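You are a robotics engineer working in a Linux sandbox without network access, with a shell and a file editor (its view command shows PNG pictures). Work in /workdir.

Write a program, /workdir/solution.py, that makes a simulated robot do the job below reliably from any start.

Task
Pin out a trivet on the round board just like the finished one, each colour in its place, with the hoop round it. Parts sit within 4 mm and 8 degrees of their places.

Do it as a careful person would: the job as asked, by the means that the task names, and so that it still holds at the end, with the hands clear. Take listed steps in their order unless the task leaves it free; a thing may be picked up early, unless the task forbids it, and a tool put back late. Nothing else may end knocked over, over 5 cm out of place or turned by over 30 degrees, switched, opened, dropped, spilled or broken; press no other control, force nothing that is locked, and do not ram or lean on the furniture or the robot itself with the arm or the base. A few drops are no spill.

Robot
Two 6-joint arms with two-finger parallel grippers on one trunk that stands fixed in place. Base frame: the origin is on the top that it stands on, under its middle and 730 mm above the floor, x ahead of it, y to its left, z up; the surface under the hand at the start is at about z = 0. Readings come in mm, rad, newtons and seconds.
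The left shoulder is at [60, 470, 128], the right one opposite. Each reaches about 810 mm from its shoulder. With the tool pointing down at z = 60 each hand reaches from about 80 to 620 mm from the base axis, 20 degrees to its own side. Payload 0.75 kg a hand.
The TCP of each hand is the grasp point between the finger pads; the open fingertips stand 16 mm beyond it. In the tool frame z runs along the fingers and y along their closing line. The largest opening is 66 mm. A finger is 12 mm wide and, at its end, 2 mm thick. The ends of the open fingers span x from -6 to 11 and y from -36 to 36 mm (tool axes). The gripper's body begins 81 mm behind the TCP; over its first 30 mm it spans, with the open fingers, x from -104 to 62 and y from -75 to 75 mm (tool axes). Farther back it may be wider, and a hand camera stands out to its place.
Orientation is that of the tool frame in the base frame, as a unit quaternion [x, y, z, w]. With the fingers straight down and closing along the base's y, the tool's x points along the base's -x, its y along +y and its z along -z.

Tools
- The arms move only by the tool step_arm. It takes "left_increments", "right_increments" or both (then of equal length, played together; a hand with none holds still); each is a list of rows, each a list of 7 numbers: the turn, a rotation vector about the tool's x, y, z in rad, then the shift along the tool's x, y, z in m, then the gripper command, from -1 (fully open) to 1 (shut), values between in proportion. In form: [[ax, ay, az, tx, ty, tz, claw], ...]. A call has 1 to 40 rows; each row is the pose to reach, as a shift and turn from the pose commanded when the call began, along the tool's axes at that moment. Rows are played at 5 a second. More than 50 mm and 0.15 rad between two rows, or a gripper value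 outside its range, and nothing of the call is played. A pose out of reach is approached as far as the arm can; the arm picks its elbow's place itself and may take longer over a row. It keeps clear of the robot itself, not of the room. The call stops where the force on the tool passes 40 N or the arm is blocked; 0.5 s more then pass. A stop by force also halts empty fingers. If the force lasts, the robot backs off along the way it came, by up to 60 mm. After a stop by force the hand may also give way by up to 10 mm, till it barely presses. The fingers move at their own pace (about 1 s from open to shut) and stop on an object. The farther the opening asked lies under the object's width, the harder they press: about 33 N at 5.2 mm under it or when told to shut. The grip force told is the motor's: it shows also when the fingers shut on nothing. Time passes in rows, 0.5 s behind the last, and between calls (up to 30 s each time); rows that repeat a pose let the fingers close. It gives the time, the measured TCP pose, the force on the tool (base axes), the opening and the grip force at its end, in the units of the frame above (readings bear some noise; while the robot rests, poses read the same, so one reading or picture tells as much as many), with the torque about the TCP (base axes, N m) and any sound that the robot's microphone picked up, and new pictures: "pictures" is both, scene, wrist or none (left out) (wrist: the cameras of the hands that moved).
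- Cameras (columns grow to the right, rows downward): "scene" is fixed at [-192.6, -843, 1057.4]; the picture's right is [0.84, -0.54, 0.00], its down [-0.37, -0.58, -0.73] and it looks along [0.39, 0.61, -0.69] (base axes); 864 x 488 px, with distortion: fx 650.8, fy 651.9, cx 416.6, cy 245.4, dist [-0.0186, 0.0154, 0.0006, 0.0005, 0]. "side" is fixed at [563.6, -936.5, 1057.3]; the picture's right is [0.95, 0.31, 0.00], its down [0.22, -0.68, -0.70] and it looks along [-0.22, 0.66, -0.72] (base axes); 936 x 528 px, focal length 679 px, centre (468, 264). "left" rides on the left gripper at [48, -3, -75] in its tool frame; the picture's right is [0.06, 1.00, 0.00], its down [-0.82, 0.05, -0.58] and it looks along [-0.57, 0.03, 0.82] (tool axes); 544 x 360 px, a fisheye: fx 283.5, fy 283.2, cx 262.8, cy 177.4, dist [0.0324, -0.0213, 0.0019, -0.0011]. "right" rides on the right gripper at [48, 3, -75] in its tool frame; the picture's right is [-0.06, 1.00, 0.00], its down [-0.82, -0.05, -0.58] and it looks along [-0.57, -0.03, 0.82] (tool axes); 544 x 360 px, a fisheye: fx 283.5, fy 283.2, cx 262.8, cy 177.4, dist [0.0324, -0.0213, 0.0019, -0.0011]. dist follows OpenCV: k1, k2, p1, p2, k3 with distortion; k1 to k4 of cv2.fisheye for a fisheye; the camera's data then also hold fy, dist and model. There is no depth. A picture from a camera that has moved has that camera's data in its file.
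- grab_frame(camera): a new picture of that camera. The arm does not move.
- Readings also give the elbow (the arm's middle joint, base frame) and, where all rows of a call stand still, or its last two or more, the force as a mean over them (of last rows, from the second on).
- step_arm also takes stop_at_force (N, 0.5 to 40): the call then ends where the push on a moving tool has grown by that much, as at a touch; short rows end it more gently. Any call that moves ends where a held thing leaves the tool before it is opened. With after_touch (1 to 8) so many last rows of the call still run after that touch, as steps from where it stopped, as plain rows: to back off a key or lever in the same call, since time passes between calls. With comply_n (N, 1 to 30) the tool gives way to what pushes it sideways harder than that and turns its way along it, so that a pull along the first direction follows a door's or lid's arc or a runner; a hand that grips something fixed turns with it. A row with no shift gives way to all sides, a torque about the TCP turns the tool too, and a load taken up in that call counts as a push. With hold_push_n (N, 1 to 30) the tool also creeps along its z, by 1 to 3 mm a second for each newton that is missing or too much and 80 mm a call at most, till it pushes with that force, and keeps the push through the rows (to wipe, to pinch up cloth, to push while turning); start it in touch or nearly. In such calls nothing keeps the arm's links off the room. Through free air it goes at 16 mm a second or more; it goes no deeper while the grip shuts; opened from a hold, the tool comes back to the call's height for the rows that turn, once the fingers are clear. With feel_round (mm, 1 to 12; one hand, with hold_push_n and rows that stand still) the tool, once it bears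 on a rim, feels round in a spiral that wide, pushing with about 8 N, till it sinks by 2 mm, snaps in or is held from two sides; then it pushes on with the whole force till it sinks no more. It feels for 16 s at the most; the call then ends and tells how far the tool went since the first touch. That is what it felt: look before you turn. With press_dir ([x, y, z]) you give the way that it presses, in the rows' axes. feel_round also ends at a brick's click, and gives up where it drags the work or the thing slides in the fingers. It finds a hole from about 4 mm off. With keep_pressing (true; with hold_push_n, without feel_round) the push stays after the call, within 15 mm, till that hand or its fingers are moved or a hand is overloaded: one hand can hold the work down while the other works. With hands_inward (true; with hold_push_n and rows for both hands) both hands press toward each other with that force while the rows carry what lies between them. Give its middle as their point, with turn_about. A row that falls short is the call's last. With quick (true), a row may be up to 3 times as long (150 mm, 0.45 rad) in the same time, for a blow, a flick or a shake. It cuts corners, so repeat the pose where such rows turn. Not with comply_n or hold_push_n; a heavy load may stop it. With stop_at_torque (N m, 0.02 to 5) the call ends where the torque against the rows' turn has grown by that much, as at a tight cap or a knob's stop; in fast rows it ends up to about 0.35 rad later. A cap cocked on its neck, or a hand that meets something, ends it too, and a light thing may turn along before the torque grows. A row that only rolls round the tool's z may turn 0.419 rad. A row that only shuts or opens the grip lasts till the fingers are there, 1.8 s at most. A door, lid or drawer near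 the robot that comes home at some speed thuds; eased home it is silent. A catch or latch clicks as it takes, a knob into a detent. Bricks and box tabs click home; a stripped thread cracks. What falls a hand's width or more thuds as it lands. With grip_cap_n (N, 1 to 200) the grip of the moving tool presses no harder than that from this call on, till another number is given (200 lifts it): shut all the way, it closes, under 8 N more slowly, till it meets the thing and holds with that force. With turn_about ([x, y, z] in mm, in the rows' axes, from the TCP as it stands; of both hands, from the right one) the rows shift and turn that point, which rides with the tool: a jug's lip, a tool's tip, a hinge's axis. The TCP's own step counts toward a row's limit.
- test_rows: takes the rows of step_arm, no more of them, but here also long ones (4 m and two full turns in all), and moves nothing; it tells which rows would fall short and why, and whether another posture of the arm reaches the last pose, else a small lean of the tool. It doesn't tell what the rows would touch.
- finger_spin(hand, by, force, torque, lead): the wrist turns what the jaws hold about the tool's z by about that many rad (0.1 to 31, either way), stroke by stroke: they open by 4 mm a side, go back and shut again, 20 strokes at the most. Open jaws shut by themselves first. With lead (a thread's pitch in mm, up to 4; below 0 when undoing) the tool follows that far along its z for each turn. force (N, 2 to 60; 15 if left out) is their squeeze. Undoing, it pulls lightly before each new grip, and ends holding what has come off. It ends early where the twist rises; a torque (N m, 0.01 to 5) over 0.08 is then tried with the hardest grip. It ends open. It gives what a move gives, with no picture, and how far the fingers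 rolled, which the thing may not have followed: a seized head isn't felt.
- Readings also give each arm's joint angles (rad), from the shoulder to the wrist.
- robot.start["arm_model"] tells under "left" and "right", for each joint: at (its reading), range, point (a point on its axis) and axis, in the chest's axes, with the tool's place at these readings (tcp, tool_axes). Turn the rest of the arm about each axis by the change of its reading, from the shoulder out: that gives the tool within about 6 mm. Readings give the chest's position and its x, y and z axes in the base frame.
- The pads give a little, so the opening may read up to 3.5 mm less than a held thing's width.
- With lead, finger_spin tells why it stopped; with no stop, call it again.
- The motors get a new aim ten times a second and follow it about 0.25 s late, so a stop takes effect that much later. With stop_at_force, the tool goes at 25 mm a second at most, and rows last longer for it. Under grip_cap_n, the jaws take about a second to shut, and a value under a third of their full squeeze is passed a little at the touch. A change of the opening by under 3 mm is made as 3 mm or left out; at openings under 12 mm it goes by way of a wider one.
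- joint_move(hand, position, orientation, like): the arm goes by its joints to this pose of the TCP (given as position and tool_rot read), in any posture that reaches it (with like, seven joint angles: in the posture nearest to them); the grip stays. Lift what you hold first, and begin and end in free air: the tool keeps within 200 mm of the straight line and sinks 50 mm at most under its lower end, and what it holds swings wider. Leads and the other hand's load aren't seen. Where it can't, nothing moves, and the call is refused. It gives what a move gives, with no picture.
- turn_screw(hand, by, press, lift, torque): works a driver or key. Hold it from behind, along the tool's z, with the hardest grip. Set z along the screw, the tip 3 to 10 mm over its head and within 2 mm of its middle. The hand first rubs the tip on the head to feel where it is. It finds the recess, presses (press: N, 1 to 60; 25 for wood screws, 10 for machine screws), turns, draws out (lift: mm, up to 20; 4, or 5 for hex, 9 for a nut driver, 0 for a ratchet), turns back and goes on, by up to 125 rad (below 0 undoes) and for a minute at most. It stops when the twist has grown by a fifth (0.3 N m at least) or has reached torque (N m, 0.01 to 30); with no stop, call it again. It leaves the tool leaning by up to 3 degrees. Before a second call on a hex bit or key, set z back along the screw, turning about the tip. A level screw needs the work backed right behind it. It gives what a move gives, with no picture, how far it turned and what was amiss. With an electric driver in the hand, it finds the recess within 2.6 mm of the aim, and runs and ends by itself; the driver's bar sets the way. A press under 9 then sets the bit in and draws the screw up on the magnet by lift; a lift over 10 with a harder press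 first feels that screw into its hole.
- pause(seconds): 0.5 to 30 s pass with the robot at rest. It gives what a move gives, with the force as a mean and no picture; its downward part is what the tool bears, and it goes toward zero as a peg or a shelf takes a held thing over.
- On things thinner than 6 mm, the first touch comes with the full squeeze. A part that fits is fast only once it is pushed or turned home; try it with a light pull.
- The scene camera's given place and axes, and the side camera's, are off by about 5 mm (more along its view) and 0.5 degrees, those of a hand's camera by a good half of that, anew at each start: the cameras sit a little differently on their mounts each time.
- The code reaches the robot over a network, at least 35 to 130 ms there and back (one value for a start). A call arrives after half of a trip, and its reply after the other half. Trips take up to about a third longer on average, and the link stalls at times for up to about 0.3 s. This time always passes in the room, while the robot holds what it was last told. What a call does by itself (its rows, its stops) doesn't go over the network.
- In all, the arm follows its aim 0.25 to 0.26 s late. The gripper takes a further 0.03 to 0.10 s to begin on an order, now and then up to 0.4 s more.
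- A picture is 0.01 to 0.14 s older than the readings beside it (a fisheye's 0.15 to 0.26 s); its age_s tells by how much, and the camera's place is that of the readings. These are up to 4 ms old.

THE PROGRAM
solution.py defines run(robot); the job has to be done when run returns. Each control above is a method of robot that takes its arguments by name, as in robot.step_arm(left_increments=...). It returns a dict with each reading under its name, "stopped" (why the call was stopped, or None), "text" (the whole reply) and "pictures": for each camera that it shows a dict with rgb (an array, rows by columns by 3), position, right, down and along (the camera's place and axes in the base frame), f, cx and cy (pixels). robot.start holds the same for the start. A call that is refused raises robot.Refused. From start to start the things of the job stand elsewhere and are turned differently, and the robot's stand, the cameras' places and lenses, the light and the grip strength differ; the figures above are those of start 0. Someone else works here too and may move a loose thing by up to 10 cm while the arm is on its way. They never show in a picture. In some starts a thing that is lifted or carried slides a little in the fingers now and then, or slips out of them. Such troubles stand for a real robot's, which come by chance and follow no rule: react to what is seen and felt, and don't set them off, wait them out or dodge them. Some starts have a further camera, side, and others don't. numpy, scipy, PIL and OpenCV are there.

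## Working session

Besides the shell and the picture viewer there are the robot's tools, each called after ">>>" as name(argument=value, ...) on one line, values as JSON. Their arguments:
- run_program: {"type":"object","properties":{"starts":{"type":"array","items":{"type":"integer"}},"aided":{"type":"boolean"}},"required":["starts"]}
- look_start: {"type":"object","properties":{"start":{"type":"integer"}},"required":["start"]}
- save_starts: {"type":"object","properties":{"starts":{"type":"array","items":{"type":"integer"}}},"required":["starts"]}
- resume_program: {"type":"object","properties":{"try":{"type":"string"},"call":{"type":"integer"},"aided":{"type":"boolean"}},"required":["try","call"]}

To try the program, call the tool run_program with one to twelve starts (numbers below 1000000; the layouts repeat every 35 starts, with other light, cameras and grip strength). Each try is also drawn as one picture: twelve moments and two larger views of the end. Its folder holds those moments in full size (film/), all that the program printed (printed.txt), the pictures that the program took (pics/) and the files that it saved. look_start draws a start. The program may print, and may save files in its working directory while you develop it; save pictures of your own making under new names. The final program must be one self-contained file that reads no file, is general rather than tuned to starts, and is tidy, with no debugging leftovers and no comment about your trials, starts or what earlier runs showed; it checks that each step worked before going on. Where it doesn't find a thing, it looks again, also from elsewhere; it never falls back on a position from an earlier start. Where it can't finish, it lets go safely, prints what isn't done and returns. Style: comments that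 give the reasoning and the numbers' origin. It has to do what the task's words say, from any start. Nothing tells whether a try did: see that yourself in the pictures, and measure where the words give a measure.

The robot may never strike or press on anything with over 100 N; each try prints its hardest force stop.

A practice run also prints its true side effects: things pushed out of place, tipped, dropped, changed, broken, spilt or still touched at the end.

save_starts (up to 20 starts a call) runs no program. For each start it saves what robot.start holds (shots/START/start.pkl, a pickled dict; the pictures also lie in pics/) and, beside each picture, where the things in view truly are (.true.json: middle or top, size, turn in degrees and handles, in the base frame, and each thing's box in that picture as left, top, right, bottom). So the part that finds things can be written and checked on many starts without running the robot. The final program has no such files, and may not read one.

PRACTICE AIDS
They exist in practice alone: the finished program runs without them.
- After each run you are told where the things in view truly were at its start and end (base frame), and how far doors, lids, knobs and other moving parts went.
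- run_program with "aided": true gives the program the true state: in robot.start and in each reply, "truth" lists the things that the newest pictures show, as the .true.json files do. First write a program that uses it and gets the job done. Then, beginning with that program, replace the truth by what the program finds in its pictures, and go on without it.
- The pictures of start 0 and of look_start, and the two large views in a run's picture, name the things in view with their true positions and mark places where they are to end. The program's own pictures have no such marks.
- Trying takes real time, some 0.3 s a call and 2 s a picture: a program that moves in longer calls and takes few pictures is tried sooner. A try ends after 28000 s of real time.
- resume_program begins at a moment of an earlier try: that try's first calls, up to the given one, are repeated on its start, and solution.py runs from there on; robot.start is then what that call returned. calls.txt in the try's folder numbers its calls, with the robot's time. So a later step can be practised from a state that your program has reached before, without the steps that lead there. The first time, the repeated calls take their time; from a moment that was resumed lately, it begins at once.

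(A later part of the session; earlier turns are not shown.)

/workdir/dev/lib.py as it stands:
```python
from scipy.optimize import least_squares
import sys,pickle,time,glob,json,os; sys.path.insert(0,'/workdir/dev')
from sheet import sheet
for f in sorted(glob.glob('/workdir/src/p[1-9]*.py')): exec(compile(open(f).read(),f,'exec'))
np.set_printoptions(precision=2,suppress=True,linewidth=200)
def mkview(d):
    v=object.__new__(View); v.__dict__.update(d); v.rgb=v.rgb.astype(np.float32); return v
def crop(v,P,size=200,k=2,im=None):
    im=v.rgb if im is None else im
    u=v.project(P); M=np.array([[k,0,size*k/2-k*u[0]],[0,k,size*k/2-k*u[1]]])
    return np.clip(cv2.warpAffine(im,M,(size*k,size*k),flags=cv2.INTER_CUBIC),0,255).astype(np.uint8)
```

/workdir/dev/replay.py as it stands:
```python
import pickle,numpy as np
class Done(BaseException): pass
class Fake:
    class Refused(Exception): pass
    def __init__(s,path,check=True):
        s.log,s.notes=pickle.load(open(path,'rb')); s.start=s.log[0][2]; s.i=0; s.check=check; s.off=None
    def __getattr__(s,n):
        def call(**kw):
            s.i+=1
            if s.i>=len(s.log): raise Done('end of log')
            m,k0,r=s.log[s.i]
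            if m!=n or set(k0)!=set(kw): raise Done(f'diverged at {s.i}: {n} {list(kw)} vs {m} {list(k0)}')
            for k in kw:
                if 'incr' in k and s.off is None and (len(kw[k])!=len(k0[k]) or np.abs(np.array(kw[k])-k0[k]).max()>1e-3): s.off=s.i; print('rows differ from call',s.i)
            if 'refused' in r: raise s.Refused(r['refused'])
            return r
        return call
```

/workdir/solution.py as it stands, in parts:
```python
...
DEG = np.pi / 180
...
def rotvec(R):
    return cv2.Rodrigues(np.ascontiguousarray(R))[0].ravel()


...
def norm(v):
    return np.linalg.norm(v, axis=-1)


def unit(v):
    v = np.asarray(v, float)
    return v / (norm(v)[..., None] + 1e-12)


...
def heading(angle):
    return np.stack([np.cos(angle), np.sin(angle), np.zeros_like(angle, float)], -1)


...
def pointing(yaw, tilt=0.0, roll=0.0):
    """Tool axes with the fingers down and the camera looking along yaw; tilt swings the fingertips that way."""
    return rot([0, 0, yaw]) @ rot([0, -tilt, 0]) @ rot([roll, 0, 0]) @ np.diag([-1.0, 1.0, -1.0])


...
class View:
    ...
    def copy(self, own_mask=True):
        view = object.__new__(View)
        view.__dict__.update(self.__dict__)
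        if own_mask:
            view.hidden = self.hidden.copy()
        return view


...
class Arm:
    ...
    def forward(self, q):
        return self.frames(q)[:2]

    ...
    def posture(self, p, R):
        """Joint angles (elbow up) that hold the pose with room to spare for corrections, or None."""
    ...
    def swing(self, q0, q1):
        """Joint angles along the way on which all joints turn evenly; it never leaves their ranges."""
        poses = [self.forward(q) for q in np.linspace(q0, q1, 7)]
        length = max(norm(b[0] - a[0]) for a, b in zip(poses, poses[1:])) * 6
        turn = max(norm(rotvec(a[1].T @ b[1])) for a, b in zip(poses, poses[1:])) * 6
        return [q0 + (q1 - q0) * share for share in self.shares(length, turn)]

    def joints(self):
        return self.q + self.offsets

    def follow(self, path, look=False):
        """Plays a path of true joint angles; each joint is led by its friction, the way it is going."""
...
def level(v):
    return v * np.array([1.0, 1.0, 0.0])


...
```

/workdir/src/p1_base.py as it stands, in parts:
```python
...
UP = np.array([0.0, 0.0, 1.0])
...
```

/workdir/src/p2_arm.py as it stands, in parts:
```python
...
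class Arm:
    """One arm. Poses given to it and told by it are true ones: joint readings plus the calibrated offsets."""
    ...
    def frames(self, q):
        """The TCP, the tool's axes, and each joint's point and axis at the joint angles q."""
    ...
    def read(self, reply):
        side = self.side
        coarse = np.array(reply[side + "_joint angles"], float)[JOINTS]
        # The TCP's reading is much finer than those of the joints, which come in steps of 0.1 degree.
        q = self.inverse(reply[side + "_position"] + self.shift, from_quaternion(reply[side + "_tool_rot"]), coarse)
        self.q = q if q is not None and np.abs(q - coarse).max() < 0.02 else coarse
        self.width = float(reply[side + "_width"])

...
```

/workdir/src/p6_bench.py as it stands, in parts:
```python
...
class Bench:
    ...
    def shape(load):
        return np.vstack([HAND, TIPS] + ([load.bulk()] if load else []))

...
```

```bash
cd /workdir; python - <<'E'
import pickle,numpy as np
np.set_printoptions(precision=1,suppress=True,linewidth=200)
D=pickle.load(open('/workdir/dev/J.pkl','rb'))
L=D['010_start20']['left']
still=[c for c in L if np.abs(c['aim']-c['aim0']).max()<1e-4]
print('still');
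for c in still[10:24]: print(c['i'],c['n'],(c['q']-c['q0'])*1e3)
print('mad still',np.median(np.abs([c['q']-c['q0'] for c in still]),0)*1.48e3)
nud=[c for c in L if np.abs(c['aim']-c['aim0'])[3:].max()<1e-4 and np.abs(c['aim']-c['aim0']).max()>1e-4]
print('mad nudge',np.median(np.abs([c['q']-c['q0'] for c in nud]),0)*1.48e3)
for k in range(1,len(L)):
    c=L[k]
    if 402<=c['i']<=417: print(c['i'],'coarse',(c['coarse']-L[k-1]['coarse'])*1e3,'fine',(c['q']-c['q0'])*1e3,'dt',round(c['t']-L[k-1]['t'],2),c['n'])
# autocorrelation of wrist lag in runs of nudges
for j in (3,4,5):
    x=[((a['q']-a['q0'])[j],(b['q']-b['q0'])[j]) for a,b in zip(nud,nud[1:]) if b['i']-a['i']==1]
    x=np.clip(x,-.008,.008); print(j,np.corrcoef(x.T)[0,1].round(2), 'corr with elbow aim step',np.corrcoef([np.clip((c['q']-c['q0'])[j],-.008,.008) for c in nud],[np.sign((c['aim']-c['aim0'])[2]) for c in nud])[0,1].round(2))
E
```

```text
still
162 10 [-3.5 -3.9  6.2  1.5 -0.6 -2.9]
170 4 [-0.5 -1.3 -1.   3.8 -1.7 -4.4]
182 10 [ 0.1  0.2  0.2 -0.1  1.6  0.2]
185 4 [-0.1 -0.   1.8 -0.1 -1.8  5.4]
202 10 [-1.6 -4.4  6.3  3.2 -7.1 -0.1]
216 4 [ 0.4  0.3 -1.7 -0.   1.3  0.3]
309 10 [ 0.2 -1.2  1.1 -0.1  0.1  2.3]
318 4 [-0.2  0.3 -0.1  0.  -0.2 -0.2]
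329 10 [-0.6 -5.8  2.   3.2 -1.4 -2.7]
347 4 [-0.3  0.5 -0.8  0.   0.3 -0.3]
368 10 [ 1.4  2.  -1.6 -1.3 -2.2 -1.7]
385 4 [ 0.3 -1.3  2.8  4.8 -6.4 -4.8]
400 10 [-0.1  0.1  0.8  0.  -0.9 -0.2]
418 4 [-0.6  0.2  0.8  1.7 -2.3 -1.1]
mad still [0.6 1.1 1.7 1.3 2.  2. ]
mad nudge [ 1.3 10.  15.5  1.9  4.   3.1]
402 coarse [  504.  1048. -1393.   -45.   408.   440.] fine [  503.6  1048.  -1392.8   -42.8   407.6   437.7] dt 6.4 28
403 coarse [ 0. 12. -5.  0. -3.  0.] fine [ 1.5 12.5 -4.7 -2.  -3.6  4.1] dt 1.2 2
404 coarse [  0.   0. -11.   0.  -2.  -4.] fine [-0.9  0.1 -8.6  0.9 -2.8 -5.7] dt 1.5 4
405 coarse [ 0. -7. 19.  0. -2.  0.] fine [ 0.8 -6.8 17.6 -2.1 -1.   1.6] dt 1.2 3
406 coarse [  0.   0. -15.   0.   6.   0.] fine [ -0.5  -0.6 -16.8   0.7   6.1  -0.8] dt 1.5 4
407 coarse [ 0.  0. 14.  0. -4.  0.] fine [ 0.5  0.7 13.2 -0.6 -2.6  0.8] dt 1.2 3
408 coarse [ 0. -5. -7.  0. -3. -1.] fine [-0.2 -4.7 -7.  -0.8 -3.8 -0. ] dt 1.2 3
410 coarse [ 0.  0. 12. -2.  1.  1.] fine [ 0.8 -1.2 14.2 -2.3 -0.4  1.7] dt 1.4 3
411 coarse [  2.   5. -25.   0.   6.   2.] fine [  0.    5.9 -25.2   0.7   5.2  -0.4] dt 1.3 3
412 coarse [ 0.  2. 23.  0. -9.  0.] fine [-0.5  1.4 22.3  0.8 -8.1 -0.5] dt 1.6 5
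413 coarse [  0.   0. -14.   0.   7.   0.] fine [  0.5  -1.  -13.5   0.4   6.1   0.2] dt 1.5 4
414 coarse [ 0. -2. 11.  0. -4.  0.] fine [ 0.  -2.  10.8 -0.3 -3.1  0.2] dt 1.1 2
415 coarse [  0.   9. -13.   0.   0.   0.] fine [ -0.   10.7 -15.5   0.    4.8  -0.1] dt 1.9 6
416 coarse [ 0. 17. -1.  2.  0. -2.] fine [-0.6 17.1 -1.5  1.  -2.8 -0.8] dt 2.0 7
3 -0.33 corr with elbow aim step -0.04
4 -0.32 corr with elbow aim step 0.11
5 -0.34 corr with elbow aim step -0.04
```

```bash
cd /workdir; cat > dev/j2.py <<'E'
exec(open('/workdir/dev/rl.py').read())
np.set_printoptions(precision=1,suppress=True,linewidth=200)
D=pickle.load(open('/workdir/dev/J.pkl','rb'))
f=Fake('runs/007_start0/log.pkl'); A={s:Arm(f,s) for s in('left','right')}
def grav(a,q):
    p,R,pts,ax=a.frames(q); w=pts[4]; hand=w+(p-w)*.45
    return np.array([np.cross(hand-pts[j],-UP)@ax[j] for j in range(6)])
for run,d in D.items():
  for side,L in d.items():
    nud=[c for c in L if np.abs(c['aim']-c['aim0'])[3:].max()<1e-4 and np.abs(c['aim']-c['aim0']).max()>1e-4]
    if len(nud)<30: continue
    G=np.array([grav(A[side],c['q']) for c in nud]); lag=np.array([c['aim']-c['q'] for c in nud])*1e3; dq=np.array([c['q']-c['q0'] for c in nud])*1e3; da=np.array([c['aim']-c['aim0'] for c in nud])
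    print(run,side)
    for j in (0,1,2):
        ok=(np.abs(dq[:,j])>(2.5 if j==0 else 4))&(dq[:,j]*da[:,j]>0); s=np.sign(dq[ok,j]); g=G[ok,j]/400
        X=np.c_[s,s*g,np.ones(len(s)),g] if j else np.c_[s,np.ones(len(s))]
        if len(s)<8: continue
        r=least_squares(lambda x:np.r_[X@x-lag[ok,j],x*.05],np.zeros(X.shape[1]),loss='soft_l1',f_scale=2)
        e=X@r.x-lag[ok,j]; print('  j',j,len(s),'F0,F1,b0,b1',r.x,'mad',np.median(abs(e)).round(1)*1.48,'g range',np.percentile(g,[5,95]))
    print('  wrist lag mean',lag[:,3:].mean(0),'sd',lag[:,3:].std(0),'slope',[np.polyfit(G[:,j]/90,lag[:,j],1).round(1) for j in(3,4)])
E
python dev/j2.py
```

```text
010_start20 left
  j 0 95 F0,F1,b0,b1 [1.6 1.7] mad 2.2199999999999998 g range [0. 0.]
  j 1 332 F0,F1,b0,b1 [  0.2  12.6  10.4 -15. ] mad 2.812 g range [0.6 1.3]
  j 2 461 F0,F1,b0,b1 [10.9 -8.  -1.2 -2.8] mad 4.4399999999999995 g range [0.6 0.7]
  wrist lag mean [10.2 -3.4 -1.6] sd [5.  3.5 5.7] slope [array([-13.6,   9.7]), array([-5.6, -3.4])]
010_start20 right
  j 0 19 F0,F1,b0,b1 [1.4 0.9] mad 1.184 g range [0. 0.]
  j 1 59 F0,F1,b0,b1 [  2.   12.   12.2 -22.1] mad 3.996 g range [0.5 1.5]
  j 2 69 F0,F1,b0,b1 [  5.6   0.7  18.2 -41.1] mad 3.848 g range [0.5 0.8]
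  wrist lag mean [18.   3.2 -4.9] sd [4.3 4.9 5.4] slope [array([ 5.9, 18.3]), array([-4.7,  3.4])]
007_start0 left
  j 0 9 F0,F1,b0,b1 [ 0.7 -1.8] mad 0.592 g range [0. 0.]
  j 1 38 F0,F1,b0,b1 [  2.1  11.7   9.4 -18.5] mad 1.776 g range [0.5 1.3]
  j 2 26 F0,F1,b0,b1 [ 12.5  -7.1 -37.7  62.1] mad 3.108 g range [0.6 0.7]
  wrist lag mean [ 4.7 -4.3 -2.5] sd [4.6 3.3 3.7] slope [array([26.1,  3.7]), array([-4.8, -4.1])]
007_start0 right
  j 1 21 F0,F1,b0,b1 [-0.  13.9  9.8 -8.8] mad 2.812 g range [0.6 1.3]
  j 2 21 F0,F1,b0,b1 [  0.    9.7 -14.9  19.7] mad 2.2199999999999998 g range [0.6 0.7]
  wrist lag mean [ 3.1  1.9 -2.2] sd [7.7 3.7 5.6] slope [array([52.8,  3.7]), array([-48.6,   7.8])]
008_start17 right
  j 0 11 F0,F1,b0,b1 [2.6 1.6] mad 1.184 g range [0. 0.]
  j 1 76 F0,F1,b0,b1 [  3.   10.1  13.3 -24.6] mad 2.368 g range [0.5 1.2]
  j 2 44 F0,F1,b0,b1 [ 4.5  2.2 -3.2  5.9] mad 2.368 g range [0.5 0.7]
  wrist lag mean [15.3 -3.  -5.7] sd [5.1 2.9 4.2] slope [array([25.7, 12.3]), array([ 92.1, -15.3])]
008_start20 right
  j 1 73 F0,F1,b0,b1 [  4.9   8.1   6.3 -18.3] mad 2.368 g range [1.  1.1]
  j 2 50 F0,F1,b0,b1 [  1.9   5.6  15.1 -29.2] mad 3.404 g range [0.6 0.8]
  wrist lag mean [21.9  2.9 -8.5] sd [3.4 3.  4.5] slope [array([-63.1,  18.9]), array([-51. ,  14.5])]
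008_start7 right
  j 1 75 F0,F1,b0,b1 [ -1.4  14.1  29.5 -39.1] mad 2.2199999999999998 g range [0.8 1.2]
  j 2 43 F0,F1,b0,b1 [-0.1  9.6 -0.4 -3.6] mad 3.108 g range [0.6 0.7]
  wrist lag mean [16.3 -2.5 -8.2] sd [4.1 2.6 3.4] slope [array([31.5, 14.4]), array([-9.3, -1.1])]
008_start109 right
  j 1 71 F0,F1,b0,b1 [  9.2   4.5   8.9 -10.7] mad 1.924 g range [0.9 1.2]
  j 2 31 F0,F1,b0,b1 [ 13.8  -7.9 -13.4  13.7] mad 2.516 g range [0.7 0.7]
  wrist lag mean [ 3.2  4.  -0.8] sd [6.2 4.6 6.6] slope [array([18.9,  4.6]), array([-99.2,  24.4])]
```

```bash
cd /workdir; cat > dev/exp5.py <<'E'
import pickle
np.set_printoptions(precision=1,suppress=True,linewidth=200)
def quat(R):
    v=rotvec(R); a=norm(v); return [*map(float,unit(v)*np.sin(a/2)),float(np.cos(a/2))]
def run(robot):
    a=Arm(robot,'right'); L=[]; rng=np.random.default_rng(0)
    home=a.posture(level(a.shoulder)+[200,0,220],pointing(0)); a.follow(a.swing(a.joints(),home))
    print('lag before sync',(a.aim-a.q)*1e3)
    p,R=a.forward(home); r=robot.joint_move(hand='right',position=list(map(float,p)),orientation=quat(R)); a.read(r); a.aim=home.copy(); a.bias[:]=0
    print('lag after sync',(a.aim-a.q)*1e3,r['time_s'],r['text'][:300])
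    def play(tag,aims):
        q0,aim0=a.q.copy(),a.aim.copy(); a.play(aims); L.append(dict(tag=tag,q0=q0,aim0=aim0,q=a.q.copy(),aim=a.aim.copy(),n=len(aims)))
    for k in range(14):
        az=rng.uniform(20,75)*DEG; rr=rng.uniform(180,540); R=pointing(az+rng.uniform(-1,1),rng.uniform(-10,25)*DEG)
        P=level(a.shoulder)+heading(az)*rr+UP*rng.uniform(90,130)
        q=a.posture(P,R)
        if q is None or P[0]>340 or norm(P[:2])<220: continue
        play('go',a.swing(a.aim,q))
        for s in(1,-1): play(f'all{s}',list(np.linspace(a.aim,q+s*np.array([.015,.035,.025,.02,.02,.02]),9)[1:]))
    q=a.posture(np.array([260,-20,100.]),pointing(65*DEG,5*DEG)); play('go',a.swing(a.aim,q))
    e=np.eye(6)*1e-3
    for k in range(5): play('still',[a.aim]*3)
    for name,j,band in(('elbow',2,13),('shoulder',1,27),('base',0,3)):
        for style in('jump','ramp','slow'):
            for k in range(8 if j==2 else 4):
                s=1 if k%2 else -1
                if style=='jump': steps=band+np.linspace(0,6,3)
                elif style=='ramp': steps=np.r_[np.linspace(0,band,4)[1:],band+np.linspace(0,6,4)[1:]]
                else: steps=np.r_[band*.4,band*.7,np.linspace(band*.8,band+6,10)]
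                play(f'{name} {style} rev',[a.aim+e[j]*s*x for x in steps])
                play(f'{name} {style} same',[a.aim+e[j]*s*x for x in np.linspace(0,3,{'jump':2,'ramp':3,'slow':5}[style])[1:]])
    for k in range(8):
        c=q+e[2]*rng.uniform(-4,4)+e[1]*rng.uniform(-4,4); A=np.array([4,19,11,6,7,6])*1e-3
        play('dither',[c+A*(-1)**i*(1-i/7) for i in range(7) for _ in range(2)]+[c])
    pickle.dump(L,open('L.pkl','wb'))
E
cat src/p[1-6]*.py dev/exp5.py > solution.py
```

```text
(no output)
```

>>> run_program(starts=[0,7])

```text
start 0: the program ran to its end; ended at 267 s after 139 calls; force stops 0; side effects: none; picture: runs/011_start0/film.png
truly, at the start (base frame, mm): striped rosette middle [398.0, 344.0, 25.0], turned 90.0 degrees; cream rosette middle [222.0, 344.0, 25.0], turned 90.0 degrees; red rosette middle [222.0, 256.0, 25.0], turned 90.0 degrees; black rosette middle [310.0, 388.0, 25.0], turned 90.0 degrees; cream rosette middle [398.0, 256.0, 25.0], turned 99.0 degrees; red rosette middle [310.0, 300.0, 25.0], turned 90.0 degrees; black rosette middle [310.0, 212.0, 25.0], turned 90.0 degrees; green bead middle [132.0, -230.0, 8.0], turned -6.0 degrees; cream bead middle [144.0, -56.0, 8.0], turned -158.0 degrees; green bead middle [274.0, -117.0, 8.0], turned 129.0 degrees; cream bead middle [14.0, -81.0, 8.0], turned -123.0 degrees; green bead middle [256.0, -270.0, 8.0], turned 85.0 degrees; cream bead middle [91.0, -231.0, 8.0], turned 117.0 degrees; striped border hoop middle [481.0, -249.0, 8.0], turned -158.0 degrees; finished trivet middle [568.0, 86.0, 114.0], turned -84.0 degrees
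truly, at the end (base frame, mm): striped rosette middle [398.0, 344.0, 25.0], turned 90.0 degrees; cream rosette middle [222.0, 344.0, 25.0], turned 90.0 degrees; red rosette middle [222.0, 256.0, 25.0], turned 90.0 degrees; black rosette middle [310.0, 388.0, 25.0], turned 90.0 degrees; cream rosette middle [398.0, 256.0, 25.0], turned 99.0 degrees; red rosette middle [310.0, 300.0, 25.0], turned 90.0 degrees; black rosette middle [310.0, 212.0, 25.0], turned 90.0 degrees; green bead middle [132.0, -230.0, 8.0], turned -6.0 degrees; cream bead middle [144.0, -56.0, 8.0], turned -158.0 degrees; green bead middle [274.0, -117.0, 8.0], turned 129.0 degrees; cream bead middle [14.0, -81.0, 8.0], turned -123.0 degrees; green bead middle [256.0, -270.0, 8.0], turned 85.0 degrees; cream bead middle [91.0, -231.0, 8.0], turned 117.0 degrees; striped border hoop middle [481.0, -249.0, 8.0], turned -158.0 degrees; finished trivet middle [568.0, 86.0, 114.0], turned -84.0 degrees
lag before sync [ 19.5  -0.9  -4.7 -18.    0.8  19.7]
lag after sync [  7.5   2.4 -12.6  -5.9   4.1   9.5] 7.6 time_s: 7.6
left_position: [300.5, 291.9, 338.2]
left_tool_rot: [0.0, 1.0, 0.004, -0.004]
left_contact_force: [1.8, -1.7, 2.8]
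left_ft_torque: [0.07, 0.15, 0.0]
left_width: 66.0
left_gripper_force: 0.1
left_joint angles: [0.639, -0.127, 0.0, 1.342, 0.0, 1.941, 0.637]
left_elbow: [77.1, 458.0, 432.9]

start 7: the program ran to its end; ended at 267 s after 139 calls; force stops 0; side effects: none; picture: runs/011_start7/film.png
truly, at the start (base frame, mm): striped rosette middle [398.0, 344.0, 25.0], turned 90.0 degrees; cream rosette middle [222.0, 344.0, 25.0], turned 90.0 degrees; red rosette middle [222.0, 256.0, 25.0], turned 90.0 degrees; black rosette middle [310.0, 388.0, 25.0], turned 90.0 degrees; cream rosette middle [398.0, 256.0, 25.0], turned 90.0 degrees; red rosette middle [310.0, 300.0, 25.0], turned 90.0 degrees; black rosette middle [310.0, 212.0, 25.0], turned 90.0 degrees; green bead middle [385.0, -397.0, 8.0], turned 101.0 degrees; cream bead middle [186.0, -57.0, 8.0], turned 173.0 degrees; green bead middle [91.0, 105.0, 8.0], turned -107.0 degrees; cream bead middle [261.0, -279.0, 8.0], turned -65.0 degrees; green bead middle [123.0, -166.0, 8.0], turned -120.0 degrees; cream bead middle [138.0, -97.0, 8.0], turned -93.0 degrees; striped border hoop middle [427.0, -243.0, 8.0], turned 111.0 degrees; narrow openwork band middle [340.0, -720.0, 15.0], turned -90.0 degrees; black lantern band middle [165.0, -715.0, 15.0], turned -90.0 degrees
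truly, at the end (base frame, mm): striped rosette middle [398.0, 344.0, 25.0], turned 90.0 degrees; cream rosette middle [222.0, 344.0, 25.0], turned 90.0 degrees; red rosette middle [222.0, 256.0, 25.0], turned 90.0 degrees; black rosette middle [310.0, 388.0, 25.0], turned 90.0 degrees; cream rosette middle [398.0, 256.0, 25.0], turned 90.0 degrees; red rosette middle [310.0, 300.0, 25.0], turned 90.0 degrees; black rosette middle [310.0, 212.0, 25.0], turned 90.0 degrees; green bead middle [385.0, -397.0, 8.0], turned 101.0 degrees; cream bead middle [186.0, -57.0, 8.0], turned 173.0 degrees; green bead middle [91.0, 105.0, 8.0], turned -107.0 degrees; cream bead middle [261.0, -279.0, 8.0], turned -65.0 degrees; green bead middle [123.0, -166.0, 8.0], turned -120.0 degrees; cream bead middle [138.0, -97.0, 8.0], turned -93.0 degrees; striped border hoop middle [427.0, -243.0, 8.0], turned 111.0 degrees; finished trivet middle [537.0, 71.0, 114.0], turned -75.0 degrees
lag before sync [ 4.2 -5.1  8.7 -4.   1.8  5. ]
lag after sync [ 3.   2.4 -3.6 -2.   1.2  7. ] 3.0 time_s: 3.0
left_position: [254.4, 394.7, 332.4]
left_tool_rot: [0.0, 1.0, 0.003, -0.005]
left_contact_force: [-1.2, 0.9, -1.3]
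left_ft_torque: [-0.06, -0.23, 0.02]
left_width: 66.0
left_gripper_force: 0.0
left_joint angles: [0.372, -0.426, 0.0, 1.634, -0.002, 1.946, 0.372]
left_elbow: [-4.9, 495.1,
```

```bash
cd /workdir; cat runs/011_start0/calls.txt | head -4 | cut -c1-200; python - <<'E'
exec(open('/workdir/dev/rl.py').read())
np.set_printoptions(precision=1,suppress=True,linewidth=200)
f=Fake('runs/007_start0/log.pkl'); a=Arm(f,'right')
def grav(q):
    p,R,pts,ax=a.frames(q); w=pts[4]; hand=w+(p-w)*.45
    return np.array([np.cross(hand-pts[j],-UP)@ax[j] for j in range(6)])
for s in(0,7):
    L=pickle.load(open(f'runs/011_start{s}/L.pkl','rb')); print('start',s)
    for x,y in zip(L,L[1:]):
        if x['tag']=='all1':
            u,v=(x['aim']-x['q'])*1e3,(y['aim']-y['q'])*1e3; print('g',grav(x['q'])[1:5].round(),'bias',(u+v)/2,'F',(u-v)/2)
    print('still',[((c['q']-c['q0'])*1e3).round(1).tolist() for c in L if c['tag']=='still'][:3])
    for name,j in(('elbow',2),('shoulder',1),('base',0)):
        for style in('jump','ramp','slow'):
            C=[c for c in L if c['tag'].startswith(f'{name} {style}')]
            print(name,style,'lag',np.array([(c['aim']-c['q'])[j] for c in C])*1e3,'others sd',np.std([c['q']-c['q0'] for c in C],0)*1e3)
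    print('dither',np.std([c['aim']-c['q'] for c in L if c['tag']=='dither'],0)*1e3,np.mean([c['aim']-c['q'] for c in L if c['tag']=='dither'],0)*1e3)
E
```

```text
1 6.8 s step_arm
2 7.6 s joint_move
3 11.2 s step_arm
4 13.4 s step_arm
start 0
g [285. 253. -11. -17.] bias [  1.2 -10.8  -6.8  -1.6   0.3   0.8] F [2.6 8.9 5.7 0.8 3.7 4. ]
g [190. 255.   6. -18.] bias [-2.9 -4.7 -7.9 -1.2  2.7 -3.6] F [2.6 6.5 5.  0.8 5.  1.8]
g [198. 283.  -9.  11.] bias [ 1.6 -5.2 -9.4 -0.7  1.6  2.2] F [-0.2  6.1  6.8  3.6  3.9 -4.2]
g [294. 269.  14.   6.] bias [  0.  -13.5  -5.1  -2.4  -4.1   0.2] F [ 3.1  8.7  4.2  1.2  1.  -0.9]
g [288. 258.  -2.  -4.] bias [-1.8 -9.9 -9.  -1.   0.7 -1.6] F [0.9 9.8 5.8 0.5 4.9 4. ]
g [272. 253.   1. -18.] bias [ -1.3 -11.1  -5.8   1.6  -1.5  -2.4] F [2.6 8.6 6.5 3.3 4.4 0.3]
g [273. 244.   6. -17.] bias [ -1.6 -10.4  -6.1   1.2   0.6   0.4] F [0.9 8.8 6.  2.1 3.4 2.9]
g [233. 263.  10.   2.] bias [ 2.6 -6.7 -8.9 -6.4  0.2  0.6] F [2.6 7.7 6.9 1.8 3.5 3.8]
g [243. 253.  -4.  -4.] bias [-1.7 -6.6 -6.8 -0.6  1.   0.5] F [-0.4  7.7  6.1  5.2  3.  -2.9]
still [[0.1, 1.3, -1.4, -0.0, 0.1, 0.1], [0.1, 0.2, -0.7, -0.0, 0.5, 0.1], [-0.1, 0.4, -0.7, 0.0, 0.3, -0.1]]
elbow jump lag [-15.5 -15.1  -3.7  -3.1 -14.5 -13.4  -5.4  -3.5 -12.6 -14.5  -4.   -2.1 -11.8 -12.6  -5.   -3.5] others sd [0.5 0.6 7.6 1.9 2.6 1.3]
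elbow ramp lag [ -7.2 -10.   -3.6  -5.8 -14.6  -8.9  -1.1  -4.5 -11.3 -10.5  -6.2  -5.7  -8.   -9.7  -3.5  -5. ] others sd [ 0.5  0.8 10.1  2.   4.1  1.7]
elbow slow lag [-11.   -9.6  -3.9  -2.6 -10.8 -14.2  -5.5  -2.5  -8.8  -9.5  -2.5  -0.2  -6.8 -12.1  -3.5  -4.4] others sd [0.6 1.2 8.6 1.3 2.3 1.2]
shoulder jump lag [-34.7 -37.4  -4.3  -5.4 -35.4 -37.7  -5.6  -5. ] others sd [0.6 4.1 1.3 1.5 4.  1.9]
shoulder ramp lag [-37.3 -31.8  -2.8  -5.8 -33.7 -35.2 -10.   -7. ] others sd [0.4 5.2 2.3 1.  4.1 2.5]
shoulder slow lag [-37.1 -30.8  -5.4  -3.7 -35.6 -37.8  -6.3  -6.6] others sd [0.8 4.6 1.  2.1 2.5 2.4]
base jump lag [-3.5 -3.9  0.9  0.5 -4.5 -3.9  1.4 -0.5] others sd [4.2 0.8 1.  1.1 2.3 2.3]
base ramp lag [-5.6 -4.4  4.1  5.2 -2.8 -2.1  2.4  3.5] others sd [3.  0.8 1.7 2.2 2.  2.2]
base slow lag [-3.7 -3.7  4.1  3.8 -3.2 -3.4  3.1  2.8] others sd [2.6 0.6 0.6 0.1 0.4 2.3]
dither [0.5 1.6 2.6 0.8 2.4 1.6] [ -0.9 -19.6  -4.9  -2.1  -2.9  -0.7]
start 7
g [285. 253. -11. -17.] bias [  0.6 -11.1  -8.1  -1.6   0.6   0.3] F [4.9 9.  8.  1.2 2.5 5.9]
g [190. 255.   6. -18.] bias [ 0.3 -4.3 -8.5 -1.9  2.7  1.2] F [1.4 7.2 7.2 2.9 4.5 1.5]
g [199. 284.  -8.  11.] bias [ 0.2 -4.5 -7.7  2.6 -0.7 -1.6] F [0.9 5.2 6.6 2.3 6.6 4. ]
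g [294. 270.  14.   6.] bias [ -0.7 -13.3  -4.2  -2.3  -0.6   1.2] F [2.6 9.7 3.9 3.3 6.  1.2]
g [288. 259.  -2.  -4.] bias [-0.8 -8.9 -8.4 -0.7  0.1 -0.1] F [-0.  10.7  6.   3.9  5.9 -0.7]
g [272. 253.   1. -17.] bias [-0.8 -8.3 -7.6  1.6  1.2  0.9] F [3.3 8.6 7.  1.2 4.  1.7]
g [273. 244.   6. -17.] bias [-2.  -9.5 -5.9  0.3 -2.5 -3. ] F [3.  6.7 6.8 1.4 3.  1.7]
g [233. 264.  10.   2.] bias [-0.6 -5.3 -8.4 -3.4 -0.3 -0.9] F [3.6 8.9 5.3 1.3 6.3 5.8]
g [243. 253.  -4.  -4.] bias [-3.2 -6.6 -6.8  2.1  4.1 -7.8] F [2.4 7.9 4.9 2.5 5.  2.9]
still [[0.0, 1.7, -3.2, -0.0, 1.5, 0.0], [0.4, 0.2, -1.4, -0.0, 1.2, 0.4], [-0.1, 0.4, -0.9, 0.0, 0.6, -0.1]]
elbow jump lag [-12.7  -5.8  -5.   -2.3  -8.6 -13.7   0.8  -2.6  -8.2  -9.3  -5.5  -0.8 -15.7 -12.3  -3.5  -2.8] others sd [0.3 1.1 9.8 1.3 4.8 0.6]
elbow ramp lag [-10.9  -8.5  -8.3  -6.3  -9.6 -12.3  -6.3  -5.2  -7.2  -6.   -4.5  -1.4 -13.5  -9.4   2.5  -1. ] others sd [ 0.5  0.6 10.4  2.1  5.1  2. ]
elbow slow lag [ -7.8  -9.7  -2.5  -1.1  -8.3 -11.7  -3.   -2.2  -7.9  -8.9  -1.   -2.7  -9.4  -8.7   2.   -3.8] others sd [0.5 1.1 8.6 1.6 4.4 1.1]
shoulder jump lag [-36.1 -31.6  -5.8  -3.7 -34.2 -36.3  -3.   -7.6] others sd [0.5 5.7 2.4 1.6 3.8 1.4]
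shoulder ramp lag [-36.2 -36.3  -5.7  -2.9 -37.  -37.7  -4.3  -5.3] others sd [0.6 2.6 2.  1.1 4.8 0.8]
shoulder slow lag [-36.  -30.3  -5.8  -3.6 -35.8 -37.2  -6.8  -6.6] others sd [0.5 4.6 1.1 1.3 3.9 1.6]
base jump lag [-6.1 -5.6 -0.3  1.3 -4.6 -5.2  0.2  0. ] others sd [3.2 0.8 1.3 0.2 0.7 1.8]
base ramp lag [-4.7 -5.5  0.4 -0.3 -1.5 -4.   1.3  2.7] others sd [3.9 0.8 1.6 1.7 1.8 2. ]
base slow lag [-4.5 -4.1  2.2  2.1 -5.3 -4.9  2.5  2.7] others sd [2.6 0.3 1.2 0.8 1.4 2.5]
dither [0.9 1.1 1.9 0.9 2.5 1.3] [ -1.1 -19.6  -6.4   0.8  -2.6   0.1]
```

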